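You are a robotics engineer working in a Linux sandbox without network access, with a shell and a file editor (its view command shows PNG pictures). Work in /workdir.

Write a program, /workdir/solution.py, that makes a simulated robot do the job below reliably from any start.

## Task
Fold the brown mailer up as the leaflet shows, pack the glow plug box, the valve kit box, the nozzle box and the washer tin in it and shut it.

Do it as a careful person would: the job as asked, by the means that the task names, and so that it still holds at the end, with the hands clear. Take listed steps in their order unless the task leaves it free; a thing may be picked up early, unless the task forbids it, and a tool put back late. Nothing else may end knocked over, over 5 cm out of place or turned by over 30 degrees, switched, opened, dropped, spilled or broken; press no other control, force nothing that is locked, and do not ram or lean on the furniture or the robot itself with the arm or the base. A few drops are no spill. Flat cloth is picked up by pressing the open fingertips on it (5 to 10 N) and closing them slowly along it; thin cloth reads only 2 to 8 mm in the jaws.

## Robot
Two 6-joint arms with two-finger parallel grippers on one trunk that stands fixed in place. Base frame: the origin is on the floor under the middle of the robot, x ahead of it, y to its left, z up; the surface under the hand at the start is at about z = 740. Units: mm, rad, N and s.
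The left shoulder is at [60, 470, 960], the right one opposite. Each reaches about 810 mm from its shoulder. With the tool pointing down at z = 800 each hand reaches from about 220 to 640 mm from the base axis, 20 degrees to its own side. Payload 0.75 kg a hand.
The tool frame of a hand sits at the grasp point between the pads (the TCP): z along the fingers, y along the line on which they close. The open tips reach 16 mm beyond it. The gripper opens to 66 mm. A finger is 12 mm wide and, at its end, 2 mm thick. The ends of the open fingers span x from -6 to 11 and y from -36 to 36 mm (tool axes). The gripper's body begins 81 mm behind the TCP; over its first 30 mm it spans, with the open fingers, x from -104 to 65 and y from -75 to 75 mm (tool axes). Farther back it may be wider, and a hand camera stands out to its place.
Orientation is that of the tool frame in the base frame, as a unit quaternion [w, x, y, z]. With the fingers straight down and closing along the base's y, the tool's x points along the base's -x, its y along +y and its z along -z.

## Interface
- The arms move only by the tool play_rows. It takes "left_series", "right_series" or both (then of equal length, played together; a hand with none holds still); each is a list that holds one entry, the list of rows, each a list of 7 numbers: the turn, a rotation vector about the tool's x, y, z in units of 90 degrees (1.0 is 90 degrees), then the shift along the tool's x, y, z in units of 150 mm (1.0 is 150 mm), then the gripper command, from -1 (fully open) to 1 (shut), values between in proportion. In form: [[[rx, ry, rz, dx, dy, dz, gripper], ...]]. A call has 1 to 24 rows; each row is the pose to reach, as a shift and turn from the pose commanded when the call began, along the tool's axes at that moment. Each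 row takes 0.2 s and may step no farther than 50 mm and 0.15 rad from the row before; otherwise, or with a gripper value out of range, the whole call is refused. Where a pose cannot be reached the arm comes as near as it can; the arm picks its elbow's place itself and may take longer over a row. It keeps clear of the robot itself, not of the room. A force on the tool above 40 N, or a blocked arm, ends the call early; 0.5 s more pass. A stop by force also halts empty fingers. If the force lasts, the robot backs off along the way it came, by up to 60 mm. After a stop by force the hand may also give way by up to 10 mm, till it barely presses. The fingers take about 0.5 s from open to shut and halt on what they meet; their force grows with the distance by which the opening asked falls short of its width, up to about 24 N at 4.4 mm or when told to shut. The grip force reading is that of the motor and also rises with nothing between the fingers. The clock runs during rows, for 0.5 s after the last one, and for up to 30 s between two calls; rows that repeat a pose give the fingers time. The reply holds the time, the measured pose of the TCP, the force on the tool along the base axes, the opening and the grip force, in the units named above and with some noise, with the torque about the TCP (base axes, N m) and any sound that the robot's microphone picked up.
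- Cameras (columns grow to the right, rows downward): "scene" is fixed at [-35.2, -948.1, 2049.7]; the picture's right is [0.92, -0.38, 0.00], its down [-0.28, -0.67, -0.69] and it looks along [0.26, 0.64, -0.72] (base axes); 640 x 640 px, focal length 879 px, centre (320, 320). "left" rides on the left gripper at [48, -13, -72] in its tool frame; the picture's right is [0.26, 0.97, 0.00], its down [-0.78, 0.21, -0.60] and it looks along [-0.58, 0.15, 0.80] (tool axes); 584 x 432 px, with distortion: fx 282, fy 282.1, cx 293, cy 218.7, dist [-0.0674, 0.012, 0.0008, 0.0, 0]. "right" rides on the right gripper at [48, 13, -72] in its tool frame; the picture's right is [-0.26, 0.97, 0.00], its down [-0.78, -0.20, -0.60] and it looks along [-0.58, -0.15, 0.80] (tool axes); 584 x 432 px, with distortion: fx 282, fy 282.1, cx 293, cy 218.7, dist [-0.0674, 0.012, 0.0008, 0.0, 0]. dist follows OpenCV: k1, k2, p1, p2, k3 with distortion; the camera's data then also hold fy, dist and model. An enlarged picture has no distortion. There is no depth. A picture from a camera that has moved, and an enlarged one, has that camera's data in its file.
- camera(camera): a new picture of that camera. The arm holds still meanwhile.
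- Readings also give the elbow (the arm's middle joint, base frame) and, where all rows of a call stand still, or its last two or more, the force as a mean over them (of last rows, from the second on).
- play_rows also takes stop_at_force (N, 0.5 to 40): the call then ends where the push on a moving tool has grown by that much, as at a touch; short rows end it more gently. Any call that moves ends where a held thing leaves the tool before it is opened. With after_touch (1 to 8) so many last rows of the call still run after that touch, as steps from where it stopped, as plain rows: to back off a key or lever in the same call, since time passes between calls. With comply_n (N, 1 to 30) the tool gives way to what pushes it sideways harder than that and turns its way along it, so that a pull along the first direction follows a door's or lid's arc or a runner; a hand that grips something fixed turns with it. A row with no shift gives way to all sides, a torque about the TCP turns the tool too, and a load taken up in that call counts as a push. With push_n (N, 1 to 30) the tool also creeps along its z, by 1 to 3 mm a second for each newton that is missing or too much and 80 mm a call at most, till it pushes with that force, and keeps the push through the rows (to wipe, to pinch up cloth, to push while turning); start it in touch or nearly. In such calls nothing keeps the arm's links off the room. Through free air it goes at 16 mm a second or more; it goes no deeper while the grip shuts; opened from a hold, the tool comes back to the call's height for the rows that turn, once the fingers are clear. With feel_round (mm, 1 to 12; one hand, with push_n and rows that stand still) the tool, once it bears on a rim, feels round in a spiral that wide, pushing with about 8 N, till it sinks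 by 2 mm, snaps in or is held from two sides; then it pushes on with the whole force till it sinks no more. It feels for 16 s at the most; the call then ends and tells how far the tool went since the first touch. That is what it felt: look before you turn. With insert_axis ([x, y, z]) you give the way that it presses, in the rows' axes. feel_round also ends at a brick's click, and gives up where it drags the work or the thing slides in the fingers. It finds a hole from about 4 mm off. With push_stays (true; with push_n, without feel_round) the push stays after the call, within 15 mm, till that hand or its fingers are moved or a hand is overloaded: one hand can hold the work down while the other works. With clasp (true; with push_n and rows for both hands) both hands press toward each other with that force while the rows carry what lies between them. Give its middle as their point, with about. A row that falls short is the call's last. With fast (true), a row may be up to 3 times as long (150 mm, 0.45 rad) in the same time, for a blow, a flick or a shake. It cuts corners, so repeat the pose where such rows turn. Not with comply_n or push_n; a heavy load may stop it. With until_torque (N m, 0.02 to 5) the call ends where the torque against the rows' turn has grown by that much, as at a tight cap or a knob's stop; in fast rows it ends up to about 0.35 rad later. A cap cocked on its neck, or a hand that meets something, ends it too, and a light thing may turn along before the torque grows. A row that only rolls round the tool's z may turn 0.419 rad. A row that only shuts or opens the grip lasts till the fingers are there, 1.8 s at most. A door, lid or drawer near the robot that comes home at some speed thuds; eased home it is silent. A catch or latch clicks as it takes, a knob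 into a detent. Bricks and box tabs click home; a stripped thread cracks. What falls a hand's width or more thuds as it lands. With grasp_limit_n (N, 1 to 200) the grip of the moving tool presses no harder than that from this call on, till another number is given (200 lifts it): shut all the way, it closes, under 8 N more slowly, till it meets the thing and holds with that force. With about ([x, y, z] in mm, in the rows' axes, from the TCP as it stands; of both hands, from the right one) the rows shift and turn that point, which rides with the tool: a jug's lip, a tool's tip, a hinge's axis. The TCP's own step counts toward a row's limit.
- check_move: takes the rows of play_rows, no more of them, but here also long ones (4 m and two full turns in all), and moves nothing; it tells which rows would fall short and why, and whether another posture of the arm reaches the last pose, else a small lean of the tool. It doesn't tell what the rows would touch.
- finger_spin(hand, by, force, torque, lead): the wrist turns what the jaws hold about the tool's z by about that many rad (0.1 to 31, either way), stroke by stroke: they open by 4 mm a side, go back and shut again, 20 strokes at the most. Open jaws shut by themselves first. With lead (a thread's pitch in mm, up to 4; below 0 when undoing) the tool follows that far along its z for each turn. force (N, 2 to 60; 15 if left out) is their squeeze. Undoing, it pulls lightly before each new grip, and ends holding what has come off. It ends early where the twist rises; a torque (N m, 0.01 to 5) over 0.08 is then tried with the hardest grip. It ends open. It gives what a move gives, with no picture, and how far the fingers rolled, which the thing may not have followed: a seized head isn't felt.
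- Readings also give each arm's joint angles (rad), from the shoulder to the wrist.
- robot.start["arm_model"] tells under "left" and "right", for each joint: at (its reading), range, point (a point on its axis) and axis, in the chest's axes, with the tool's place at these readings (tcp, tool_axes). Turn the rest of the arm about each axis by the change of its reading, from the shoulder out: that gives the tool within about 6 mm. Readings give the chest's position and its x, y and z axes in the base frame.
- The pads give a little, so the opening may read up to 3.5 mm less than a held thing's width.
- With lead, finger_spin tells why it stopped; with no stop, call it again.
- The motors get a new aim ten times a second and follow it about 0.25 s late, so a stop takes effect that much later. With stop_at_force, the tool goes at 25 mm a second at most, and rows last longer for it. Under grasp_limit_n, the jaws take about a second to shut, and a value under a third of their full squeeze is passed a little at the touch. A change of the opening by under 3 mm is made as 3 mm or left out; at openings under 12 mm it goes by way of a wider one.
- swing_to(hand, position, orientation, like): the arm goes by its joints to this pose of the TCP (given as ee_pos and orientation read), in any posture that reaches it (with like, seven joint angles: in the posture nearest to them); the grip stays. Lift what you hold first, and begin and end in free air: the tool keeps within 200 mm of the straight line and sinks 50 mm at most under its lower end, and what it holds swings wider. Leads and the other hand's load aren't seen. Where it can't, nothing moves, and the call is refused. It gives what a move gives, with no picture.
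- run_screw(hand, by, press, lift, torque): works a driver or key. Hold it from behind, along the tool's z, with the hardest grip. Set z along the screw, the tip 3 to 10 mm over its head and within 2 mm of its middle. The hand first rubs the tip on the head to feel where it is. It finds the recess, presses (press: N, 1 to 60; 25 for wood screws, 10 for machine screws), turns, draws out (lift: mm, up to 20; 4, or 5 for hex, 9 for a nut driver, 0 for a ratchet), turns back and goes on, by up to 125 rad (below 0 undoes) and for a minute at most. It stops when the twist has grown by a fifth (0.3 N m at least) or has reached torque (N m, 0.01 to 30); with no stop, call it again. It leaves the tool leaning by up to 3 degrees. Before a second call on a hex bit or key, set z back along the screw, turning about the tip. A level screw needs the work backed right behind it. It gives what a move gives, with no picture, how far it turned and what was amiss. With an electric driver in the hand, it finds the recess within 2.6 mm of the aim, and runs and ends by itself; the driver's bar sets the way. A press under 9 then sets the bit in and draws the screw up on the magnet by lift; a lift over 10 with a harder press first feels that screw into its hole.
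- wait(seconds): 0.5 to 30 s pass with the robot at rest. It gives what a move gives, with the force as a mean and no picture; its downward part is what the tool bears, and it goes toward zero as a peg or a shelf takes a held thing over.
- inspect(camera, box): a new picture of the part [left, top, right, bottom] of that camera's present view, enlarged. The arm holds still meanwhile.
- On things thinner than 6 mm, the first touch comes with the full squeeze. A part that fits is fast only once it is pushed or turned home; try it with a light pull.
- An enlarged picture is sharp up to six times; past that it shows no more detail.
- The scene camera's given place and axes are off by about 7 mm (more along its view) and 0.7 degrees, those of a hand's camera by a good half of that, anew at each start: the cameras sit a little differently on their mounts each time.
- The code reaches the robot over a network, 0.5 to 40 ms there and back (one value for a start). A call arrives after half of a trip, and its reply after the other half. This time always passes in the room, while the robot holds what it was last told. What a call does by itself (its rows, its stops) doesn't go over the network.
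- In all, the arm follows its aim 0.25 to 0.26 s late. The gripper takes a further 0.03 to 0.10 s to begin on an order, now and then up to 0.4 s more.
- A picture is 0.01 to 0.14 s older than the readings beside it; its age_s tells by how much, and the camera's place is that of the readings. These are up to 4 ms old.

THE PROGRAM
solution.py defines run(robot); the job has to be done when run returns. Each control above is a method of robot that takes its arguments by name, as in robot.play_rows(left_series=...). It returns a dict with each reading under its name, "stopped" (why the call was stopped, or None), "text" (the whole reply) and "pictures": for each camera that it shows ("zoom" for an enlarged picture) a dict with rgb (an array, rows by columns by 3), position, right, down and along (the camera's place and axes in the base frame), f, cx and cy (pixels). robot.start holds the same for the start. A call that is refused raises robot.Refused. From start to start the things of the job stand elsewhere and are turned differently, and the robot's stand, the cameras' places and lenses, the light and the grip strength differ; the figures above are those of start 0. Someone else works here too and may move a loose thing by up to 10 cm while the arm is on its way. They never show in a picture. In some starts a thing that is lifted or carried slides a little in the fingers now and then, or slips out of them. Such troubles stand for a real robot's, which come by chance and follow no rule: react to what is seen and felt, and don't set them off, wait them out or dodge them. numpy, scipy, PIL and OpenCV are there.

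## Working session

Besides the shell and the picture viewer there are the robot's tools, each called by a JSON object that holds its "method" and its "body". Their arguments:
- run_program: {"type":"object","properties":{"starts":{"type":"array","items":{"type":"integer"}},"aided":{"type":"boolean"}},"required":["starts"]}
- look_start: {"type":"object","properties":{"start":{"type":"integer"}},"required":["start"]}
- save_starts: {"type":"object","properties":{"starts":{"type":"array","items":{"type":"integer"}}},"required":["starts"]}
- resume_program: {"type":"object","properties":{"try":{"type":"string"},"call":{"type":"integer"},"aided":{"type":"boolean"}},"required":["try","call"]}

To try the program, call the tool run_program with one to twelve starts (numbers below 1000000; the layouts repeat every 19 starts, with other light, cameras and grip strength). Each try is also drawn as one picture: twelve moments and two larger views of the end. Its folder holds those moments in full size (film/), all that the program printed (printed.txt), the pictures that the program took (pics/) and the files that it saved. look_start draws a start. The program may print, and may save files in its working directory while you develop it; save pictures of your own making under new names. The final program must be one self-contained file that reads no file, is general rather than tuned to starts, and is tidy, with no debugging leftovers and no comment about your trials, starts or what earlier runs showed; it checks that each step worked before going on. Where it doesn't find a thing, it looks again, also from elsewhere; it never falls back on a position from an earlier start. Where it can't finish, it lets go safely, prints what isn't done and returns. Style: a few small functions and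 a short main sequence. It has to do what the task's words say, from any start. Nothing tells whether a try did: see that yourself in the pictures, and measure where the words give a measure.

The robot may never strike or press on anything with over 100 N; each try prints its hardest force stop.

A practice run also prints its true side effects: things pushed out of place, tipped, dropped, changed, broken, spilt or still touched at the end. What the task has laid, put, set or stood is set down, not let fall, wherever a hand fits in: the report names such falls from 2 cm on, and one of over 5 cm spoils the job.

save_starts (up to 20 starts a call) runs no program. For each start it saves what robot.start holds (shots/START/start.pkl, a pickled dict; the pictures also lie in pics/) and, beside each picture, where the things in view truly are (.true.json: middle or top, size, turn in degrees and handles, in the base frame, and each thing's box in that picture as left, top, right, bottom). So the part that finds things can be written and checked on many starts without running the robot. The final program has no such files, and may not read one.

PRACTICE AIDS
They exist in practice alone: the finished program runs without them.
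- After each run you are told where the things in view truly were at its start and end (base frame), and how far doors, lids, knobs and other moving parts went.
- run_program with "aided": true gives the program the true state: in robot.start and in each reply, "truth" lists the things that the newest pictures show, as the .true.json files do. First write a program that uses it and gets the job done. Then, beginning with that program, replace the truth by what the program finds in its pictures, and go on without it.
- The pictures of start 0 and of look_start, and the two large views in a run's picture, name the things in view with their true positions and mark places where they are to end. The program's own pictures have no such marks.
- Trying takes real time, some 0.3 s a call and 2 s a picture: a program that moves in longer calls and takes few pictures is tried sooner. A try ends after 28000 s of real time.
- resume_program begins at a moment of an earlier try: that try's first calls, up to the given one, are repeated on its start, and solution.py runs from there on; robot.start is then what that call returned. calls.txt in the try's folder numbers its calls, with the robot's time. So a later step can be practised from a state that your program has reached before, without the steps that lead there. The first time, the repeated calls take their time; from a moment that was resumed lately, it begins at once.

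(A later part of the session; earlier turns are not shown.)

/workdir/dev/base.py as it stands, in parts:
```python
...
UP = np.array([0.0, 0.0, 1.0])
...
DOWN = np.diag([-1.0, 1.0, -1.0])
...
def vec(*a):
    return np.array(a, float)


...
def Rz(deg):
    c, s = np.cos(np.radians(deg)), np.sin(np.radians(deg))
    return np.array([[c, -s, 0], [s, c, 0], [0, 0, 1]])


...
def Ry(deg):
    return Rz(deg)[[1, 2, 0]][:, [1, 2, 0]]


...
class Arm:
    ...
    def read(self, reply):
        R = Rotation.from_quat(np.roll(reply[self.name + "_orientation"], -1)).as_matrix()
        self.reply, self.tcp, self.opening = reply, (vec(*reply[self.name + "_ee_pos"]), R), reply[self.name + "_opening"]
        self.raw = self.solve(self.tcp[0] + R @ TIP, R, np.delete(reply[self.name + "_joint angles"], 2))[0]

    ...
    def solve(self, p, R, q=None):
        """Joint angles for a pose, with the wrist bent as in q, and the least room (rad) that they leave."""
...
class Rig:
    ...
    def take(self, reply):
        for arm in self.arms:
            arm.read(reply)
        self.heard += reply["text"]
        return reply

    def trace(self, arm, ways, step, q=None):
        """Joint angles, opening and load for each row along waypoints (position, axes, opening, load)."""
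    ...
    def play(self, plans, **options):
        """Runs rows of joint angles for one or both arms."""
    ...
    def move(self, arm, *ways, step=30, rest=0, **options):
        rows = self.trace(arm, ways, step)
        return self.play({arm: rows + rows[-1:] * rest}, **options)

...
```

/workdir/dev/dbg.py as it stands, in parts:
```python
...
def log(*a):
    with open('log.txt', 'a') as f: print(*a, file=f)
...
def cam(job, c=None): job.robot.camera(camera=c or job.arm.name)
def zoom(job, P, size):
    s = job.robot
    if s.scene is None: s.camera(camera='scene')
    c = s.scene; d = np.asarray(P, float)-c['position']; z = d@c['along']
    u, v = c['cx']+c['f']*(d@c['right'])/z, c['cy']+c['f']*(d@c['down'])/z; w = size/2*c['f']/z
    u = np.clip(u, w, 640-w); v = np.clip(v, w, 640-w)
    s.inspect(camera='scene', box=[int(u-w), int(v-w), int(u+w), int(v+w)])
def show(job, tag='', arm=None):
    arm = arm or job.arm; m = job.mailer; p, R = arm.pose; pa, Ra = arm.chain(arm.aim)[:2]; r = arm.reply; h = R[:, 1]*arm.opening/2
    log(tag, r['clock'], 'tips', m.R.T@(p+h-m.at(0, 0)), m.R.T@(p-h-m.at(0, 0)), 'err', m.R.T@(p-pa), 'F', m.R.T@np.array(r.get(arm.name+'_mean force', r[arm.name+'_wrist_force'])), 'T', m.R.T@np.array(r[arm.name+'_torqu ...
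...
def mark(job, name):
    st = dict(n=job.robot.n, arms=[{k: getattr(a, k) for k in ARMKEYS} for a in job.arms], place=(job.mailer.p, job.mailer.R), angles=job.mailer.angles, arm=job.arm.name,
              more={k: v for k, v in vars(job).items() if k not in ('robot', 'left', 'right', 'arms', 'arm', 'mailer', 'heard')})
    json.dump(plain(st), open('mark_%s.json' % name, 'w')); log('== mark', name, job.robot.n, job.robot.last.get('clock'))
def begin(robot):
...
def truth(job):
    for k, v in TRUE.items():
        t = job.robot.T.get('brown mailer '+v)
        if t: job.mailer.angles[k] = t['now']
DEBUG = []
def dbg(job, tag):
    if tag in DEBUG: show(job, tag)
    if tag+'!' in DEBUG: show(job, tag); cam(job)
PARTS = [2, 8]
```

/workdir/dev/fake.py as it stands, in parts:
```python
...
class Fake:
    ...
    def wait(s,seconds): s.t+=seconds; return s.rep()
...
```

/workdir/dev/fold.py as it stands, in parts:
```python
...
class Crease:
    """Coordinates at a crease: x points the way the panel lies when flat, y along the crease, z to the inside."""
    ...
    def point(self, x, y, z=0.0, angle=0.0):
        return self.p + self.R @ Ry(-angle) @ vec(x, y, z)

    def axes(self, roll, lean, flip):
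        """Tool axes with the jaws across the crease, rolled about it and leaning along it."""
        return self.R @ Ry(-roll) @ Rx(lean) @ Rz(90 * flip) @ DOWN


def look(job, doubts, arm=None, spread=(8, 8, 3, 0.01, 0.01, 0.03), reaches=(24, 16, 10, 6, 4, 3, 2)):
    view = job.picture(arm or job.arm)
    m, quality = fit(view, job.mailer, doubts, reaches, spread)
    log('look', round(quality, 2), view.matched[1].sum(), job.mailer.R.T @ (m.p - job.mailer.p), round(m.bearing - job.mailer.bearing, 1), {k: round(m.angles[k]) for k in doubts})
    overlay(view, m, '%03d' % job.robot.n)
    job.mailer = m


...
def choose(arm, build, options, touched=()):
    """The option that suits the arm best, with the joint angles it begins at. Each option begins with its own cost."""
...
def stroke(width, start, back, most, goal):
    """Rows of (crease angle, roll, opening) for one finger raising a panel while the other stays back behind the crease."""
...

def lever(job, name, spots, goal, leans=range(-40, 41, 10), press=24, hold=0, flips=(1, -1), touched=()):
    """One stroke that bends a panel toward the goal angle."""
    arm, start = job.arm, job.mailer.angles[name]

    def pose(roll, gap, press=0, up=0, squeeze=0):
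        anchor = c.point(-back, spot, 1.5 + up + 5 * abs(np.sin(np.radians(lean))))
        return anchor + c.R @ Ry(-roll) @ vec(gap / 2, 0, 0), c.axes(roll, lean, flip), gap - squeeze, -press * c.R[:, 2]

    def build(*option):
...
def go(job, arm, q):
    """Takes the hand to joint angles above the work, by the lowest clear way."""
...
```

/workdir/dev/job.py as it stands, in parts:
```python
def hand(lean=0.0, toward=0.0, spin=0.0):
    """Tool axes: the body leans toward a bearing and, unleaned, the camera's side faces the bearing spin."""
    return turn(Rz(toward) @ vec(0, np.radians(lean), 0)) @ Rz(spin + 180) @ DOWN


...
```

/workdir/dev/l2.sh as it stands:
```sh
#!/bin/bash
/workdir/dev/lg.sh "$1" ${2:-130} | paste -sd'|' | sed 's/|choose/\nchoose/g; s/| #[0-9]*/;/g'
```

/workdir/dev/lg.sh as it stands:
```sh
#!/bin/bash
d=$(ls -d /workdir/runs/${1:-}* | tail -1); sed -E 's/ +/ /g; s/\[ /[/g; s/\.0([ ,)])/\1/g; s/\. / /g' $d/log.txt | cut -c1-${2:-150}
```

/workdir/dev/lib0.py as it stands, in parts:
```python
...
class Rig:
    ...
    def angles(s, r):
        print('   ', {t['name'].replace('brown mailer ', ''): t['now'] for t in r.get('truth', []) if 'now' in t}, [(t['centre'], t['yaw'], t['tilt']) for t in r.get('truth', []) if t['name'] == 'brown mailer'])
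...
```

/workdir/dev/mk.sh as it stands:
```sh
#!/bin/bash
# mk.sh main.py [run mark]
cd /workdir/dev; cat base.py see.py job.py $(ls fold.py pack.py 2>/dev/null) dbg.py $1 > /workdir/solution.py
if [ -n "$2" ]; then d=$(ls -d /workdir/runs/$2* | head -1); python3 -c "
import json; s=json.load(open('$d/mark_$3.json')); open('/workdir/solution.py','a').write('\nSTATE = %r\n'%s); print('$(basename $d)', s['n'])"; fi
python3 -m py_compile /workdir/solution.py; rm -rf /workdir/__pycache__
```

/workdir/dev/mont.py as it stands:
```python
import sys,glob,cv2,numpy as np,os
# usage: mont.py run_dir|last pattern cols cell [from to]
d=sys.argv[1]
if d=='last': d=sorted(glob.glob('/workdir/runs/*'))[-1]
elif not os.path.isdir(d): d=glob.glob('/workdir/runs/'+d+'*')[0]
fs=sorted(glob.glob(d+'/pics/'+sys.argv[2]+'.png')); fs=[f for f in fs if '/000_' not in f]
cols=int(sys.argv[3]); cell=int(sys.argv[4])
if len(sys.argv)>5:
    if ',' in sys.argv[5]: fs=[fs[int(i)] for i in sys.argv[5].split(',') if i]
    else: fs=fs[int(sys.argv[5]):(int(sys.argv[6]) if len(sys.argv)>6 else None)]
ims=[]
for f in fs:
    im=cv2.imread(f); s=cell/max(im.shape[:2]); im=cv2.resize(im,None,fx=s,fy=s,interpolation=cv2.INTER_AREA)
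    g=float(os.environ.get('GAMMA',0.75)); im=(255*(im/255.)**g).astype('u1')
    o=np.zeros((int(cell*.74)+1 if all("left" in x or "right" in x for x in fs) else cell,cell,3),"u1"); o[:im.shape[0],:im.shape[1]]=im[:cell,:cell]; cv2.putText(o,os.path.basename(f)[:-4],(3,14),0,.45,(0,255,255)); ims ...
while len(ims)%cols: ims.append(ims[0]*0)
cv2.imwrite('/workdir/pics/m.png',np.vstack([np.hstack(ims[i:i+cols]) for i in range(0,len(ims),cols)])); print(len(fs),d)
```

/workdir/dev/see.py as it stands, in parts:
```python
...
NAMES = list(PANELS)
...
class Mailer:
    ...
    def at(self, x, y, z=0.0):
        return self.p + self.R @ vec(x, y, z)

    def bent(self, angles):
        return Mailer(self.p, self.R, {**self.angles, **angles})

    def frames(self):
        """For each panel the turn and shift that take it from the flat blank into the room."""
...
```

```bash
cd /workdir/dev; ./lg.sh "" 200 | sed -E 's/err .*op/op/'
```

```text
 #175 RLW=91 TF=92 x=362 y=228 z=742 yaw=4
look 0.54 33 [2.8 -1.4 0.1] -1 {}
T -1.5 4 5 260.1 tips [109.5 -89.5 1.7] [48.2 -78.8 4.1] op 62.3 3.0
 #181 BW=3
 #182 BW=6
 #183 BW=0
[(0.3, 2.8, 62.3, 2.7), (3.3, 5.7, 62.1, 2.4), (6.9, 0.1, 58.1, 0.1)]
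T -1.5 2 5 268.2 tips [109.3 -89.6 1.9] [48 -78.9 4.2] op 62.3 3.9
 #187 BW=3
 #188 BW=6
 #189 BW=0
[(0.2, 2.6, 62.3, 3.7), (3.4, 6.3, 62.1, 3.6), (7.1, 0.1, 57.8, 0.2)]
T -2.5 4 5 277 tips [109.9 -89.8 1.6] [52.1 -79.6 4 ] op 58.7 0.4
[(0.6, 0.1, 58, 0), (3.7, 0.1, 58, 0.1), (7.7, 0.1, 57.8, 0.1)]
 #197 LLW=92
T -2.5 7 5 285.5 tips [114.9 -90.2 1.7] [51.7 -79.1 4.1] op 64.2 4.6
[(0.8, 0.1, 58.9, 0.1), (3.6, 0.1, 58.5, 0.1), (7.4, 0.1, 58.3, 0.2)]
T -3.5 7 5 294 tips [115 -90.5 1.6] [56.1 -79.9 4.4] op 59.9 1.3
 #205 x=359
[(1.3, 0, 58.5, 0.1), (4, 0, 58.5, 0.2), (8.2, 0, 58.1, 0.1)]
T -3.5 14 5 302.8 tips [117.6 -89.9 2 ] [58.6 -79.7 4.5] op 59.9 1.8
 #211 x=355
[(1.3, 0, 58.1, 0.1), (4.2, -0, 58, 0), (7.9, 0, 58, 0)]
 #214 x=351
T -0.7 3 5 311.3 tips [112.9 -87.7 3.1] [53.7 -77.7 4.1] op 60 0.1
[(1, -0, 59.9, 0.2), (3.6, -0, 59.7, 0.1), (7.7, -0, 59.5, 0)]
 #220 y=231
== mark b1 222 319.4
```

```bash
cd /workdir/dev; for r in 024 025 026 027; do echo == $r; ./lg.sh $r 160 | sed -E 's/err .*op/op/' | grep -vE '^(look|==)' | head -32 | paste -sd'|' | sed 's/|choose/\nchoose/g; s/| #[0-9]*/;/g'; done
```

```text
== 024
choose 1.37 [91, -30, 1, 44]; TF=92 RLW=91 LLW=92 x=362 y=228 z=742 yaw=4|down 256.7 tips [50.1 92 8 ] [115.6 91.9 4.8] op 65.5 0.1|shut 257.8 tips [54.5 91.8 7.8] [114.4 91.9 4.9] op 60 0.5|[24 19.2 62.6] 58 0.0|[48 41.2 60.6] 56.4 0.1
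choose 1.7 [-91, 20, -1, 50]|down 273.5 tips [113 -90.6 4 ] [48.5 -90.8 7.5] op 64.6 0.0|shut 274.6 tips [112.4 -90.4 4.2] [53.2 -90.7 7 ] op 59.3 1.6|[28 22.8 62.3] 57 0.1; ROW=8|[56 48.6 59.8] 55.5 0.0; ROW=0
== 025
choose 1.37 [91, -30, 1, 44]; TF=92 RLW=91 LLW=92 x=362 y=228 z=742 yaw=4|feel 257.4 tips [49.2 90.8 12 ] [113.9 90.7 4.4] op 65.2 0.0|feel 259.5 tips [46.2 91.3 6.4] [112.1 91 8.5] op 65.9 0.1|heights [2.9 4.9] -1.0911755592111425|down 260.6 tips [46.8 91.5 5.7] [112.7 92.1 4.2] op 65.9 0.1|shut 262 tips [47.9 91.4 5.8] [110.6 91.8 4.3] op 62.7 7.1|[24 19.2 62.6] 58.1 0.1|[48 41.2 60.6] 56.2 0.0
choose 1.7 [-91, 20, -1, 50]|feel 277.2 tips [112.8 -90.9 3.1] [47.8 -91.1 10.6] op 65.5 0.0|feel 279.3 tips [113.6 -91.1 7.9] [48 -91.2 5.2] op 65.7 0.1|heights [1.5 3.7] -1.210384585054754|down 280.4 tips [113.5 -90.9 3.3] [47.6 -91.1 4.9] op 65.9 0.5|shut 281.5 tips [110.1 -91.1 3.2] [47.6 -91.3 5 ] op 62.5 7.1|[28 22.8 62.3] 58.5 0.2|[56 48.6 59.8] 56.6 0.1
== 026
choose 1.41 [-91, 20, 1, 50]; TF=92 RLW=91 LLW=92 x=362 y=228 z=742 yaw=4|heights [0.5 2.6] -1.2506637994757943|[-0 -2 63.6] 63.8 5.1|[4 1.3 63.5] 60.6 3.1|[8 4.9 63.4] 59.1 0.1|[12 8.4 63.2] 58.7 0.1|[16 12 63.] 58.5 0.1|[20 15.6 62.8] 58.3 0.0|[24 19.2 62.6] 58.1 0.0
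choose 2.02 [-90, 20, 1, 50]|heights [1 3.2] -1.2229727400218628|[0 -2 63.6] 63.1 9.5|[4 1.3 63.5] 58.7 0.1|[8 4.9 63.4] 58.7 0.0|[12 8.4 63.2] 58.5 0.1|[16 12 63.] 58.3 0.1|[20 15.6 62.8] 58 0.0|[24 19.2 62.6] 58 0.0; x=359
choose 3.05 [30, 0, 1, 50]|heights [-4.7 -0.1] -3.5020965040099865; FW=2|[0 -2 63.6] 62.1 9.6; FW=5|[4 1.4 63.5] 61.9 9.2; FW=9|[8 5.1 63.4] 61.9 8.8; FW=13|[12 8.7 63.2] 61.8 8.7; FW=17|[16 12.4 63.1] 61.6 7.7
== 027
choose 4.43 [-94, 0, -1, 50]; RLW=91 TF=92 x=362 y=228 z=742 yaw=4|heights [-0.9 1.5] -1.4428300215845107; BW=11|[12 8.7 63.2] 61.8 6.2; BW=0|[28 23.5 62.4] 57.8 0.1|[44 38.5 61.3] 56.6 0.0|[56 49.9 60.3] 55.9 0.0; LLW=92
choose 0.24 [-100, 0, -1, 50]|heights [2.2 4.7] -1.4934815089159528|[12.5 9.2 63.2] 58.5 0.0|[28.5 24 62.3] 57.6 0.1|[40.5 35.2 61.5] 56.8 0.2|[52.5 46.6 60.5] 55.9 0.1
```

```bash
cd /workdir/dev; ./l2.sh 023 | cut -c1-420 | tail -9
```

```text
choose 0.83 [30, 0, -1, 50]|look 0.97 60 [-2.4 2.3 -1 ] 0 {}; TF=28|[28.2 20.8 62 ] 60 5.8; TF=17|[60.2 48 57.6] 52.4 0.1; y=231
choose 0.82 [30, 0, -1, 50]|look 0.92 59 [-1.8 2.4 0.3] -0.5 {}; TF=46|[44.9 21.2 57.5] 56.2 6.7; TF=76|[76.9 47.9 51.7] 49 5.8; x=365; TF=41
choose 0.67 [30, 0, -1, 38]|look 0.8 55 [-2.5 -0.7 0 ] 0.4 {}; TF=45; TF=81|[81.4 24.2 44.7] 42.9 0.0; TF=129|[125.4 38 17.7] 14.1 0.2; TF=126 x=362; TF=70 y=228
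choose 0.47 [0, 0, -1, 38]|look 0.85 53 [-0.1 -1.7 -0.9] -0.1 {}; x=365; TF=118|[114.5 35.6 42.4] 38.6 0.0; TF=160|[158.5 38 18 ] 15 0.1; TF=92 x=362|== mark two 174 None
choose 1.37 [91, -30, 1, 44]|look 0.83 50 [0.7 -2.4 -0 ] 0.6 {}|[24 19.2 62.6] 57.4 0.0|[48 41.2 60.6] 55.5 0.0
choose 1.38 [91, -30, 1, 44]|look 0.73 44 [0.1 -0.3 0.1] -0 {}|[24 19.2 62.6] 59.1 0.2|[48 41.2 60.6] 57.8 0.1
choose 1.38 [91, -30, 1, 44]|look 0.85 51 [0.2 -0.5 -0.2] 0.1 {}|[24 19.2 62.6] 58.5 0.0|[48 41.2 60.6] 56.8 0.0
choose 1.38 [91, -30, 1, 44]|look 0.83 50 [0.3 -0.6 0.4] -0.1 {}|[24 19.2 62.6] 58.3 0.1|[48 41.2 60.6] 57.2 0.1; y=225
choose 1.39 [91, -30, 1, 44]|look 0.87 52 [-0.6 -1.4 -0.2] -0.1 {}|[24 19.2 62.6] 58 0.0|[48 41.2 60.6] 56.8 0.0|== mark three 238 None
```

```bash
cd /workdir/dev; cat > m3.py <<'E'
def corner(job, spot, width, yaw, flip, tests, clear=2.5):
    arm, s = job.arm, np.sign(spot)
    c = Crease(job.mailer, 'back'); k = np.cos(np.radians(yaw))
    back = 66 * k - width - clear
    def pose(roll, gap, press=0, up=0, sq=0, out=0):
        anchor = c.point(-back, spot + s * (out - 62 * np.sin(np.radians(yaw))), 1.5 + up)
        M = c.R @ Ry(-roll) @ Rz(s * yaw)
        gap = min(66, gap / k)
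        return anchor + M @ vec(gap / 2, 0, 0), M @ Rz(90 * flip) @ DOWN, gap - sq, -press * c.R[:, 2]
    for level, squeeze, short in tests:
        go(job, arm, arm.solve(*pose(-2, 66, 0, 55, 0, 14)[:2], np.full(6, 1))[0])
        look(job, {}); c = Crease(job.mailer, 'back')
        job.move(arm, pose(1, 66, 0, 6, 0, 14))
        job.move(arm, pose(1, 66, 0, 3, 0, 14), pose(1, 66, 0, 3), step=3, rest=1)
        job.move(arm, pose(1, 66, 10), pose(level, 66, 24), step=4, rest=1)
        job.move(arm, pose(level, back + width, 24, 0, short), step=2, rest=4, grasp_limit_n=squeeze); show(job, 'T %s %s %s %s' % (spot, level, squeeze, short))
        out = []
        for roll in (2, 6, 12, 20, 30):
            job.move(arm, pose(roll, back + width, 24, 0, short), step=4); p, R = arm.pose
            T = lambda n: job.robot.T.get('brown mailer ' + n, {}).get('now')
            out.append((roll, T('back wall'), T('right back ear'), arm.opening, arm.reply['left_finger_force']))
            if not arm.reply['left_finger_force'] > 0.5: break
        log(out)
        job.move(arm, pose(roll, 66, 20), rest=2, grasp_limit_n=200)
        job.move(arm, pose(roll, 66, 0), rest=1)
        job.move(arm, pose(roll, 66, 0, 8), pose(roll, 66, 0, 14, 0, 16), step=4)
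        job.move(arm, pose(1, 66, 0, 70, 0, 16)); truth(job)
        if job.mailer.angles['back'] > 3: return True

def run(robot):
    job = begin(robot)
    corner(job, -98, 55.2, 0, -1, [(-1.3, 4, 6), (-1.3, 7, 6)]) or corner(job, -93, 58, 0, -1, [(-1.3, 5, 6), (-1.3, 8, 6)])
    mark(job, 'b1')
E
./mk.sh m3.py 023 two && python3 fake.py 0
```

```text
023_start0 174
ok 0 40 calls 4 pics 55 s
```

{"method": "resume_program", "body": {"try": "023_start0", "call": 174, "aided": true}}

```text
start 0: the program ran to its end; ended at 321 s after 54 calls; force stops 0; side effects: none; picture: runs/032_start0/film.png
truly, at the start (base frame, mm): brown mailer middle [368.0, 226.0, 741.0], turned -86.0 degrees; glow plug box middle [544.0, -130.0, 762.0], turned -83.0 degrees; brown mailer inside top [372.0, 227.0, 743.0], turned -86.0 degrees; valve kit box middle [478.0, -105.0, 761.0], turned -83.0 degrees; nozzle box middle [362.0, -106.0, 762.0], turned -89.0 degrees; washer tin middle [418.0, -182.0, 761.0], turned -86.0 degrees; spares board middle [452.0, -137.0, 746.0], turned -86.0 degrees; blue cloth middle [396.0, -345.0, 758.0], its own corners [[513.0, -305.0, 751.0], [476.0, -386.0, 741.0], [299.0, -335.0, 741.0], [396.0, -254.0, 748.0]], 26% lying open; brown mailer right front ear middle [294.0, 108.0, 741.0], turned to -0.0 degrees (shut 90.0, open 0.0); brown mailer right outer wall middle [376.0, 104.0, 741.0], turned to -0.0 degrees (shut 90.0, open 0.0); brown mailer right wall top middle [378.0, 72.0, 741.0], turned to 0.0 degrees (shut 90.0, open 0.0); brown mailer front wall middle [285.0, 221.0, 741.0], turned to 0.0 degrees (shut 90.0, open 0.0); brown mailer right inner wall middle [380.0, 40.0, 741.0], turned to 0.0 degrees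 (shut 90.0, open 0.0); brown mailer right back ear middle [456.0, 118.0, 741.0], turned to 0.0 degrees (shut 90.0, open 0.0); brown mailer back wall middle [451.0, 232.0, 741.0], turned to -0.0 degrees (shut 90.0, open 0.0); brown mailer left front ear middle [279.0, 335.0, 741.0], turned to -0.0 degrees (shut 90.0, open 0.0)
truly, at the end (base frame, mm): brown mailer middle [360.0, 224.0, 742.0], turned -82.0 degrees; glow plug box middle [544.0, -130.0, 762.0], turned -83.0 degrees; brown mailer inside top [364.0, 224.0, 743.0], turned -82.0 degrees; valve kit box middle [478.0, -105.0, 761.0], turned -83.0 degrees; nozzle box middle [362.0, -106.0, 762.0], turned -89.0 degrees; washer tin middle [418.0, -182.0, 761.0], turned -86.0 degrees; brown mailer right back ear middle [456.0, 122.0, 745.0], turned to 0.1 degrees (shut 90.0, open 0.0); brown mailer right lid wing middle [532.0, 165.0, 775.0], turned to 91.5 degrees (shut 90.0, open 0.0); brown mailer right outer wall middle [377.0, 102.0, 742.0], turned to 0.0 degrees (shut 90.0, open 0.0); brown mailer right wall top middle [381.0, 70.0, 742.0], turned to 0.0 degrees (shut 90.0, open 0.0); brown mailer back wall middle [442.0, 235.0, 745.0], turned to 7.2 degrees (shut 90.0, open 0.0); brown mailer right inner wall middle [385.0, 39.0, 742.0], turned to -0.0 degrees (shut 90.0, open 0.0); brown mailer lid middle [522.0, 246.0, 754.0], turned to -1.2 degrees (shut 90.0, open 0.0); brown mailer tuck flap middle [570.0, 253.0, 785.0], turned to 91.7 degrees (shut 90.0, open 0.0); brown mailer right front ear middle [295.0, 100.0, 742.0], turned to 0.1 degrees (shut 90.0, open 0.0); brown mailer left lid wing middle [509.0, 326.0, 775.0], turned to 91.6 degrees (shut 90.0, open 0.0)
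truly, parts that move: brown mailer right front ear turns from 90 (shut) to 0 (open) degrees: -0 at the start, -0 to 0.1 on the way, 0.1 at the end; brown mailer right outer wall turns from 90 (shut) to 0 (open) degrees: -0 at the start, -0 to 0.1 on the way, 0 at the end; brown mailer right wall top turns from 90 (shut) to 0 (open) degrees: 0 at the start, 0 to 0 on the way, 0 at the end; brown mailer front wall turns from 90 (shut) to 0 (open) degrees: 0 at the start, 0 to 0.1 on the way, 0.1 at the end; brown mailer right inner wall turns from 90 (shut) to 0 (open) degrees: 0 at the start, 0 to 0 on the way, -0 at the end; brown mailer right back ear turns from 90 (shut) to 0 (open) degrees: 0 at the start, 0 to 0.1 on the way, 0.1 at the end; brown mailer back wall turns from 90 (shut) to 0 (open) degrees: -0 at the start, -0 to 34.7 on the way, 7.2 at the end; brown mailer left front ear turns from 90 (shut) to 0 (open) degrees: -0 at the start, -0 to -0 on the way, -0 at the end
```

```bash
cd /workdir/dev; ./lg.sh "" 200 | sed -E 's/err .*op/op/'
```

```text
 #175 RLW=91 TF=92 x=362 y=228 z=742 yaw=4
look 0.65 39 [2 -0.1 0.9] -0.5 {}
T -98 -1.3 4 6 260.4 tips [108 -96.7 1.6] [44.4 -96.9 3.4] op 63.6 4.8
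[(2, 0, 0.1, 59.3, 0.1)]
look 0.57 34 [1.1 -0.9 0.3] 0.2 {}
T -98 -1.3 7 6 274 tips [109.9 -96 1.6] [44.5 -96 3.2] op 65.5 6.9
 #192 BW=3
 #193 BW=8
 #194 BW=14 yaw=6
 #195 BW=1
[(2, 3.4, 0.1, 65.4, 5.9), (6, 8.1, 0.1, 65.4, 5.7), (12, 14.1, 0.1, 65.2, 5), (20, 0.6, 0.1, 57.2, 0.1)]
look 0.38 23 [-0.9 -0.5 0.4] 0.5 {}
 #204 RLW=97
 #205 y=225
T -93 -1.3 5 6 291.1 tips [111.8 -91.3 1.2] [48.5 -91.7 3.1] op 63.3 6.2
 #206 BW=4
 #207 BW=8
 #208 BW=14
 #209 RLW=92 BW=2
[(2, 3.6, 0.1, 63.3, 5.3), (6, 7.8, 0.1, 63.1, 5.5), (12, 14.3, 0.1, 62.9, 4.7), (20, 1.7, 0.1, 57.2, 0)]
look 0.45 27 [-0.3 -1 0 ] 1 {}
 #218 RLW=94 BW=0
T -93 -1.3 8 6 308.6 tips [110.7 -92.5 1.5] [47.6 -92.4 3.1] op 63.1 6.4
 #220 BW=4
 #221 BW=9
 #222 BW=16
 #223 BW=24 yaw=8
 #224 BW=35
[(2, 4.2, 0.1, 62.9, 5.8), (6, 8.8, 0.1, 62.7, 7.1), (12, 15.7, 0.1, 62.3, 6.7), (20, 24, 0.1, 61.8, 6.2), (30, 34.7, 0.1, 60, 6.6)]
 #225 RLW=92 BW=7
 #228 LLW=92
== mark b1 228 321.3
```

```bash
cd /workdir/dev; python3 - <<'E'
s=open('fold.py').read()
a=s.index('def lever('); b=s.index('def go(')
s=s[:a]+'''def lever(job, name, places, goal, press=24, hold=0, touched=(), squeeze=None):
    """One stroke that bends a panel toward the goal angle. Places are (cost, spot along the crease, lean)."""
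    arm, start = job.arm, job.mailer.angles[name]

    def pose(roll, gap, press=0, up=0, squeeze=0):
        anchor = c.point(-back, spot - up * np.tan(np.radians(lean)), 1.5 + up + 5 * abs(np.sin(np.radians(lean))))
        return anchor + c.R @ Ry(-roll) @ vec(gap / 2, 0, 0), c.axes(roll, lean, flip), gap - squeeze, -press * c.R[:, 2]

    def build(*option):
        nonlocal spot, lean, flip, most
        spot, lean, flip, most = option
        rows = stroke(c.width, start, back, most, goal)
        rows = [rows[k] for k in np.linspace(0, len(rows) - 1, 4).astype(int)]
        after = job.mailer.bent({name: max(start, 0.555 * (rows[-1][0] - 9))})
        return ([pose(0, 66, 0, top + 25)] + [pose(*row[1:]) for row in rows] + [pose(0, 66), pose(0, 66, 0, 62)],
                [job.mailer] + [job.mailer.bent({name: row[0]}) for row in rows] + [after] * 2)

    c = Crease(job.mailer, name)
    top = c.width * np.sin(np.radians(start))
    back, spot, lean, flip, most = min(c.width + 8, 63.5 - (c.width + start / 12) * np.cos(np.radians(start)) - start / 30), 0, 0, 0, 0
    options = [(own + abs(m - (50 if start < 40 else 38)) / 15, s, l, f, m) for own, s, l in places for f in (1, -1) for m in (50, 44, 38, 32)]
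    (spot, lean, flip, most), like = choose(arm, build, options, [name, name + ' earL', name + ' earR', *touched])
    rows = stroke(c.width, start, back, most, goal)
    go(job, arm, arm.solve(*pose(-2, 66, 0, top + 25)[:2], like)[0])
    look(job, {})
    c = Crease(job.mailer, name)
    level = 0
    job.move(arm, pose(1, 66, 0, 6))
    if start < 4:
        heights = []
        for roll, end in ((-7, 1), (2, -1)):
            job.move(arm, pose(roll, 66, 0, 6 - roll / 2), pose(roll, 66, 0, max(0, -roll - 2.6) * 1.15), pose(roll, 66, 9, max(0, -roll - 2.6) * 1.15), step=4, rest=1)
            p, R = arm.pose
            heights.append((p + R[:, 1] * np.sign(R[:, 1] @ c.R[:, 0]) * end * 33 - c.p) @ c.R[:, 2]); dbg(job, 'feel')
        level = np.degrees((heights[0] - heights[1]) / 64) + 0.5
        log('heights', np.array(heights), level)
    job.move(arm, pose(level + 1, 66), pose(level, 66, press), step=4, rest=1); dbg(job, 'down')
    job.move(arm, pose(level, rows[0][2], press, 0, 5), step=2, rest=2, grasp_limit_n=squeeze or (8 if start < 4 else 14)); dbg(job, 'shut')
    for part in np.array_split(rows, min(len(rows), PARTS[0])):
        job.move(arm, *[pose(roll, gap, press, 0, 4 if angle - roll < 45 else 2) for angle, roll, gap in part], step=8); log(part[-1], arm.opening, arm.reply[arm.name+'_finger_force'])
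    if hold: job.take(job.robot.wait(seconds=hold))
    dbg(job, 'peak')
    roll = rows[-1][1]
    job.move(arm, pose(roll, rows[-1][2], 12), pose(roll / 2, 66, 12), pose(0, 66, 6), pose(0, 66), step=12, grasp_limit_n=200)
    job.move(arm, pose(0, 66, 0, 62))


'''+s[b:]
open('fold.py','w').write(s)
E
cat > m3.py <<'E'
def run(robot):
    job = begin(robot); PARTS[:] = 3, 8; DEBUG[:] = ['peak!']
    corners = [(l / 60, s * 90, -s * l) for s in (1, -1) for l in (20, 26, 32, 38, 44)]
    for k in range(4):
        if 5 < job.mailer.angles['back'] < 86:
            lever(job, 'back', corners, 168, hold=3); cam(job); truth(job)
            if 'ake' in str(type(robot)): job.mailer.angles['back'] = [25, 64, 88, 90][k]
            mark(job, 'b%d' % (k + 2))
    zoom(job, job.mailer.at(0, 0, 40), 450); mark(job, 'three')
E
./mk.sh m3.py 032 b1 && python3 fake.py 0; grep -E '^(choose|\[)' /tmp/fk/log.txt
```

```text
032_start0 228
ok 0 34 calls 10 pics 58 s
choose 1.81 [-90, 20, -1, 50]
[23.2 13.4 61.5] 57.522751452895996 0.1
[43.2 32.  60.2] 56.22006763280284 0.1
[59.2 47.2 58.9] 54.90912625494096 0.1
choose 3.03 [90, -44, -1, 32]
[53.  23.1 55.9] 51.92165592506355 0.1
[81. 32. 42.] 40.00850685019511 0.1
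[109.   32.   16.1] 14.128907741540202 0.1
choose 2.52 [90, -44, -1, 32]
[88.  13.1 44.7] 42.72189369265494 0.1
[116.   32.   31.8] 29.79647141487294 0.1
[144.   32.   21.6] 19.61158943999089 0.1
```

{"method": "resume_program", "body": {"try": "032_start0", "call": 228, "aided": true}}

```text
start 0: the program ran to its end; ended at 402 s after 60 calls; force stops 0; side effects: none; picture: runs/033_start0/film.png
truly, at the start (base frame, mm): brown mailer middle [368.0, 226.0, 741.0], turned -86.0 degrees; glow plug box middle [544.0, -130.0, 762.0], turned -83.0 degrees; brown mailer inside top [372.0, 227.0, 743.0], turned -86.0 degrees; valve kit box middle [478.0, -105.0, 761.0], turned -83.0 degrees; nozzle box middle [362.0, -106.0, 762.0], turned -89.0 degrees; washer tin middle [418.0, -182.0, 761.0], turned -86.0 degrees; spares board middle [452.0, -137.0, 746.0], turned -86.0 degrees; blue cloth middle [396.0, -345.0, 758.0], its own corners [[513.0, -305.0, 751.0], [476.0, -386.0, 741.0], [299.0, -335.0, 741.0], [396.0, -254.0, 748.0]], 26% lying open; brown mailer right front ear middle [294.0, 108.0, 741.0], turned to -0.0 degrees (shut 90.0, open 0.0); brown mailer right outer wall middle [376.0, 104.0, 741.0], turned to -0.0 degrees (shut 90.0, open 0.0); brown mailer right wall top middle [378.0, 72.0, 741.0], turned to 0.0 degrees (shut 90.0, open 0.0); brown mailer front wall middle [285.0, 221.0, 741.0], turned to 0.0 degrees (shut 90.0, open 0.0); brown mailer right inner wall middle [380.0, 40.0, 741.0], turned to 0.0 degrees (shut 90.0, open 0.0); brown mailer right back ear middle [456.0, 118.0, 741.0], turned to 0.0 degrees (shut 90.0, open 0.0); brown mailer back wall middle [451.0, 232.0, 741.0], turned to -0.0 degrees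 (shut 90.0, open 0.0); brown mailer left front ear middle [279.0, 335.0, 741.0], turned to -0.0 degrees (shut 90.0, open 0.0)
truly, at the end (base frame, mm): brown mailer middle [408.0, 288.0, 760.0], turned -94.0 degrees; glow plug box middle [544.0, -130.0, 762.0], turned -83.0 degrees; brown mailer inside top [412.0, 287.0, 761.0], turned -94.0 degrees; valve kit box middle [478.0, -105.0, 761.0], turned -83.0 degrees; nozzle box middle [362.0, -106.0, 762.0], turned -89.0 degrees; washer tin middle [418.0, -182.0, 761.0], turned -86.0 degrees; brown mailer right back ear middle [481.0, 169.0, 743.0], turned to 2.2 degrees (shut 90.0, open 0.0); brown mailer right wall top middle [397.0, 134.0, 747.0], turned to 1.3 degrees (shut 90.0, open 0.0); brown mailer right inner wall middle [395.0, 102.0, 746.0], turned to 1.3 degrees (shut 90.0, open 0.0); brown mailer right outer wall middle [399.0, 166.0, 748.0], turned to 3.3 degrees (shut 90.0, open 0.0); brown mailer right lid wing middle [566.0, 193.0, 767.0], turned to 91.2 degrees (shut 90.0, open 0.0); brown mailer right front ear middle [318.0, 180.0, 756.0], turned to 1.2 degrees (shut 90.0, open 0.0); brown mailer back wall middle [490.0, 282.0, 755.0], turned to 5.5 degrees (shut 90.0, open 0.0); brown mailer lid middle [572.0, 276.0, 755.0], turned to -0.5 degrees (shut 90.0, open 0.0); brown mailer tuck flap middle [623.0, 270.0, 780.0], turned to 91.7 degrees (shut 90.0, open 0.0); brown mailer front wall middle [326.0, 293.0, 768.0], turned to 0.1 degrees (shut 90.0, open 0.0)
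truly, parts that move: brown mailer right front ear turns from 90 (shut) to 0 (open) degrees: -0 at the start, -0 to 6.5 on the way, 1.2 at the end; brown mailer right outer wall turns from 90 (shut) to 0 (open) degrees: -0 at the start, -0 to 7 on the way, 3.3 at the end; brown mailer right wall top turns from 90 (shut) to 0 (open) degrees: 0 at the start, 0 to 1.5 on the way, 1.3 at the end; brown mailer front wall turns from 90 (shut) to 0 (open) degrees: 0 at the start, 0 to 0.1 on the way, 0.1 at the end; brown mailer right inner wall turns from 90 (shut) to 0 (open) degrees: 0 at the start, 0 to 1.3 on the way, 1.3 at the end; brown mailer right back ear turns from 90 (shut) to 0 (open) degrees: 0 at the start, 0 to 6.7 on the way, 2.2 at the end; brown mailer back wall turns from 90 (shut) to 0 (open) degrees: -0 at the start, -0 to 34.7 on the way, 5.5 at the end; brown mailer left front ear turns from 90 (shut) to 0 (open) degrees: -0 at the start, -0 to -0 on the way, 0 at the end
```

```bash
cd /workdir/dev; ./l2.sh | sed -E 's/err [^|]*op/op/g' | cut -c1-700; python3 mont.py last '*zoom*' 1 500
```

```text
choose 1.81 [-90, 20, -1, 50]; RLW=92 BW=7 TF=92 LLW=92 x=360 y=224 z=742 yaw=8|look 0.52 31 [-2.8 -0 0.1] 1.5 {}; BW=10 x=357 yaw=10|[23.2 13.4 61.5] 58.7 0.0|[43.2 32 60.2] 54.9 0.1|[59.2 47.2 58.9] 53.8 0.0|peak 337.6 tips [84 -91.1 44.5] [47.3 -91.6 5.1] op 53.8 0.0|== mark b2 243 None
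choose 1.91 [90, -44, -1, 38]|look 0.49 65 [1.6 -2 -0.7] 1.2 {}; tilt=2; x=361 z=749 yaw=8 tilt=7; z=742 tilt=0|[21.9 9.7 61.1] 57.2 0.0; LBE=3 x=364 yaw=11|[37.9 24.5 60.1] 56.6 0.1; LBE=7|[49.9 35.7 59.2] 55.9 0.2|peak 360.2 tips [96.8 93.4 36.3] [50.9 92.8 4.4] op 55.9 0.1; LBE=-1 y=218; LOW=-2 y=275 z=783 yaw=16 tilt=12|== mark b3 258 None
choose 1.94 [90, -44, -1, 38]; y=249 z=768 tilt=8|look 0.17 23 [0.3 1.5 -1.9] 0.4 {}; y=223 z=746 tilt=2; LOW=0 x=367 y=220 z=743 yaw=14; x=371 tilt=0|[21.9 9.7 61.1] 56.8 0.1; LBE=4|[37.9 24.5 60.1] 56.4 0.2; LBE=8 yaw=16|[49.9 35.7 59.2] 55.7 0.0|peak 377.6 tips [96.8 92.4 37.3] [50.8 92 5.5] op 55.9 0.0; LLW=96 LBE=1 x=366 z=750 yaw=13 tilt=9; LLW=92 x=353 y=278 z=790 tilt=14|== mark b4 271 None
choose 2.12 [-90, 20, -1, 50]; x=362 y=286 z=813 yaw=9 tilt=20; RBE=2 ROW=3 BW=7 x=408 z=764 yaw=-4 tilt=11|look 0.07 4 [3.5 1.9 -0.2] 0.6 {}; RBE=7 ROW=7 BW=0 RFE=6 z=753 tilt=7; BW=6|[24.5 13.4 61.2] 55.7 0.1|[44.5 32 59.9] 54.7 0.0|[60.5 47.2 58.6] 53.8 0.0|peak 398.6 tips [87.2 -92.9 47.3] [50.6 -94 8 ] op 53.8 0.0; RBE=4 ROW=5 RFE=1 z=756; RBE=2 z=760|== mark b5 286 None|== mark three 288 None
1 /workdir/runs/033_start0
```

```bash
cd /workdir/dev; cat > m4.py <<'E'
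def T(job, *names): return [job.robot.T.get('brown mailer ' + n, {}).get('now') for n in names]
def run(robot):
    job = begin(robot); arm = job.arm; m = job.mailer
    R = m.R @ hand(0, 0, 0)
    go(job, arm, arm.solve(m.at(-10, 0, 90), R)[0]); look(job, {}); m = job.mailer
    for z, P in ((12, 0), (3, 12), (3, 26)):
        job.move(arm, (m.at(-10, 0, z), R, 66, -P * UP), step=5, rest=1)
        out = []
        for x in (30, -10):
            rows = job.trace(arm, [(m.at(x, 0, z), R, 66, -P * UP)], 3)
            job.play({arm: rows}); r = arm.reply
            out.append((m.R.T @ vec(*r['left_wrist_force']), m.R.T @ (arm.pose[0] - m.at(x, 0, z))))
        log(P, out)
    job.move(arm, (m.at(-10, 0, 3), R, 66, 0 * UP), rest=1); job.move(arm, (m.at(-10, 0, 90), R)); look(job, {}, spread=(20, 20, 3, .01, .01, .05), reaches=(40, 24, 16, 10, 6, 4, 3, 2)); m = job.mailer
    # wing grip
    u, v, p0 = 52, 10, 15
    def pose(wall, lid, gap, lift=0, P=0):
        mm = m.bent({'back': wall, 'lid': lid}); Rl, tl = (a[NAMES.index('lid')] for a in mm.frames())
        return Rl @ vec(112 + u, 82, 1.5 + v) + tl + lift * UP, Rl @ Ry(p0 - 0) @ hand(0, 0, 0), gap, -P * UP
    p, R, *_ = pose(0, 0, 30)
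    go(job, arm, arm.solve(p - R[:, 2] * 70, R)[0]); look(job, {}); m = job.mailer
    job.move(arm, pose(0, 0, 30), step=10); job.move(arm, pose(0, 0, 0), rest=3, grasp_limit_n=200); log(arm.opening, arm.reply['left_finger_force'])
    for wall, lid in ((8, 16), (17, 28), (27, 39), (37, 51)):
        job.move(arm, pose(wall, lid, 0, 4), step=8); log((wall, lid), T(job, 'back wall', 'lid', 'left lid wing'), arm.opening)
    zoom(job, job.mailer.at(50, 0, 40), 400); mark(job, 'w1')
E
./mk.sh m4.py 023 two && python3 fake.py 0
```

```text
023_start0 174
ok 0 22 calls 4 pics 44 s
```

{"method": "resume_program", "body": {"try": "023_start0", "call": 174, "aided": true}}

```text
start 0: the program ran to its end; ended at 295 s after 27 calls; force stops 0; side effects: mailer left dust is still touched; picture: runs/034_start0/film.png
truly, at the start (base frame, mm): brown mailer middle [368.0, 226.0, 741.0], turned -86.0 degrees; glow plug box middle [544.0, -130.0, 762.0], turned -83.0 degrees; brown mailer inside top [372.0, 227.0, 743.0], turned -86.0 degrees; valve kit box middle [478.0, -105.0, 761.0], turned -83.0 degrees; nozzle box middle [362.0, -106.0, 762.0], turned -89.0 degrees; washer tin middle [418.0, -182.0, 761.0], turned -86.0 degrees; spares board middle [452.0, -137.0, 746.0], turned -86.0 degrees; blue cloth middle [396.0, -345.0, 758.0], its own corners [[513.0, -305.0, 751.0], [476.0, -386.0, 741.0], [299.0, -335.0, 741.0], [396.0, -254.0, 748.0]], 26% lying open; brown mailer right front ear middle [294.0, 108.0, 741.0], turned to -0.0 degrees (shut 90.0, open 0.0); brown mailer right outer wall middle [376.0, 104.0, 741.0], turned to -0.0 degrees (shut 90.0, open 0.0); brown mailer right wall top middle [378.0, 72.0, 741.0], turned to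 0.0 degrees (shut 90.0, open 0.0); brown mailer front wall middle [285.0, 221.0, 741.0], turned to 0.0 degrees (shut 90.0, open 0.0); brown mailer right inner wall middle [380.0, 40.0, 741.0], turned to 0.0 degrees (shut 90.0, open 0.0); brown mailer right back ear middle [456.0, 118.0, 741.0], turned to 0.0 degrees (shut 90.0, open 0.0); brown mailer back wall middle [451.0, 232.0, 741.0], turned to -0.0 degrees (shut 90.0, open 0.0); brown mailer left front ear middle [279.0, 335.0, 741.0], turned to -0.0 degrees (shut 90.0, open 0.0)
truly, at the end (base frame, mm): brown mailer middle [364.0, 222.0, 755.0], turned -82.0 degrees; glow plug box middle [544.0, -130.0, 762.0], turned -83.0 degrees; brown mailer inside top [368.0, 222.0, 757.0], turned -82.0 degrees; valve kit box middle [478.0, -105.0, 761.0], turned -83.0 degrees; nozzle box middle [362.0, -106.0, 762.0], turned -89.0 degrees; washer tin middle [418.0, -182.0, 761.0], turned -86.0 degrees; brown mailer left lid wing middle [443.0, 317.0, 835.0], turned to 86.1 degrees (shut 90.0, open 0.0); brown mailer left back ear middle [428.0, 345.0, 771.0], turned to 0.1 degrees (shut 90.0, open 0.0); brown mailer lid middle [475.0, 237.0, 834.0], turned to 67.3 degrees (shut 90.0, open 0.0); brown mailer tuck flap middle [453.0, 234.0, 886.0], turned to 92.0 degrees (shut 90.0, open 0.0); brown mailer back wall middle [444.0, 232.0, 772.0], turned to 10.5 degrees (shut 90.0, open 0.0); brown mailer left outer wall middle [348.0, 343.0, 754.0], turned to 0.1 degrees (shut 90.0, open 0.0); brown mailer left wall top middle [344.0, 375.0, 754.0], turned to 0.0 degrees (shut 90.0, open 0.0); brown mailer left inner wall middle [339.0, 407.0, 754.0], turned to 0.0 degrees (shut 90.0, open 0.0); brown mailer right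 lid wing middle [464.0, 153.0, 836.0], turned to 91.3 degrees (shut 90.0, open 0.0); brown mailer left front ear middle [269.0, 324.0, 744.0], turned to 0.5 degrees (shut 90.0, open 0.0)
truly, parts that move: brown mailer right front ear turns from 90 (shut) to 0 (open) degrees: -0 at the start, -0 to 0.1 on the way, 0.1 at the end; brown mailer right outer wall turns from 90 (shut) to 0 (open) degrees: -0 at the start, -0 to 0.1 on the way, 0.1 at the end; brown mailer right wall top turns from 90 (shut) to 0 (open) degrees: 0 at the start, 0 to 0 on the way, -0 at the end; brown mailer front wall turns from 90 (shut) to 0 (open) degrees: 0 at the start, 0 to 0 on the way, 0 at the end; brown mailer right inner wall turns from 90 (shut) to 0 (open) degrees: 0 at the start, 0 to 0 on the way, 0 at the end; brown mailer right back ear turns from 90 (shut) to 0 (open) degrees: 0 at the start, 0 to 0.1 on the way, 0.1 at the end; brown mailer back wall turns from 90 (shut) to 0 (open) degrees: -0 at the start, -0 to 10.6 on the way, 10.5 at the end; brown mailer left front ear turns from 90 (shut) to 0 (open) degrees: -0 at the start, -0 to 0.5 on the way, 0.5 at the end
```

```bash
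cd /workdir/dev; ./lg.sh "" 220 | sed 's/array//g'; python3 mont.py last '*zoom*' 1 500
```

```text
 #175 TF=92 RLW=91 LLW=92 x=362 y=228 z=742 yaw=4
look 0.67 40 [-1.8 -4.3 1.3] -0.5 {}
0 [(([-5.9, 3.8, 2.8]), ([-0.1, -0.5, 1.6])), (([6.1, -3.9, -4.2]), ([1.1, 1.6, 0 ]))]
 #183 x=398 y=222
 #184 x=371 y=227
12 [(([-7.6, 2.1, 8.5]), ([-6 , -4 , 0.1])), (([7.2, -1.9, 5.1]), ([5.7, 3.1, 0.2]))]
 #186 x=391 y=218
 #187 x=372 y=227
26 [(([-14.6, 6.3, 29.1]), ([-13.5, -6.3, 0.1])), (([8.6, -2.6, 10.7]), ([7.1, 4 , -0.1]))]
 #188 x=369
look 0.68 41 [4.9 -4.1 0.9] -1.2 {}
look 0.89 133 [0.1 4.4 -0.9] 1 {}
2.1 24.7
 #196 L=13 BW=9 y=224
(8, 16) [8.6, 13.3, 89.2] 2.1
 #197 L=30 LLW=89 BW=11 z=745 tilt=3
(17, 28) [10.6, 29.9, 88.7] 2.1
 #198 L=48 x=366 y=221 z=749 yaw=7 tilt=6
(27, 39) [10.5, 48, 86.8] 2.1
 #199 L=67 LLW=86 z=755 tilt=8
(37, 51) [10.5, 67.3, 86.1] 2.1
== mark w1 201 None
1 /workdir/runs/034_start0
```

```bash
cd /workdir/dev; cat > m4.py <<'E'
def T(job, *names): return [job.robot.T.get('brown mailer ' + n, {}).get('now') for n in names]
def run(robot):
    job = begin(robot); arm = job.arm; m = job.mailer
    def pose(wall, lid, gap, lift=0, P=0):
        mm = m.bent({'back': wall, 'lid': lid}); Rl, tl = (a[NAMES.index('lid')] for a in mm.frames())
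        return Rl @ vec(112 + 52, 82, 1.5 + 10) + tl + lift * UP, Rl @ Ry(15) @ hand(0, 0, 0), gap, -P * UP
    job.take(job.robot.wait(seconds=30)); log(T(job, 'back wall', 'lid'))
    job.move(arm, pose(15, 45, 0, 2), pose(5, 45, 0, 0), step=8); log(T(job, 'back wall', 'lid'))
    job.move(arm, pose(5, 45, 30), rest=3); p, R, *_ = pose(5, 45, 30); job.move(arm, (p - 70 * R[:, 2], R)); cam(job); truth(job); log('rest', T(job, 'back wall', 'lid'))
    job.take(job.robot.wait(seconds=10)); cam(job); truth(job); log('rest', T(job, 'back wall', 'lid'))
    if 'ake' in str(type(robot)): job.mailer.angles['lid'] = 32
    # bridging grip
    lid, w0 = job.mailer.angles['lid'], job.mailer.angles['back']
    def pose(wall, gap, up=0, lift=0, pitch=15):
        c = Crease(job.mailer, 'back'); R = c.R @ Ry(pitch - (wall - w0)) @ hand(0, 0, 0)
        return c.point(44, 82, 1.5 + 1.5, wall) - up * R[:, 2] + lift * UP, R, gap
    go(job, arm, arm.solve(*pose(w0, 30, 85)[:2])[0]); look(job, {}, spread=(15, 15, 3, .01, .01, .05))
    job.move(arm, pose(w0, 30, 3), step=10); job.move(arm, (*pose(w0, 30), -3 * UP), rest=1); cam(job)
    job.move(arm, pose(w0, 0), rest=3, grasp_limit_n=200); log(arm.opening, arm.reply['left_finger_force'])
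    for wall in (20, 40, 60, 80):
        job.move(arm, pose(wall, 0, 0, 2), step=8); log(wall, T(job, 'back wall', 'lid', 'left lid wing'), arm.opening)
    zoom(job, job.mailer.at(50, 0, 40), 400); mark(job, 'w2')
E
./mk.sh m4.py 034 w1 && python3 fake.py 0
```

```text
034_start0 201
ok 0 15 calls 5 pics 59 s
```

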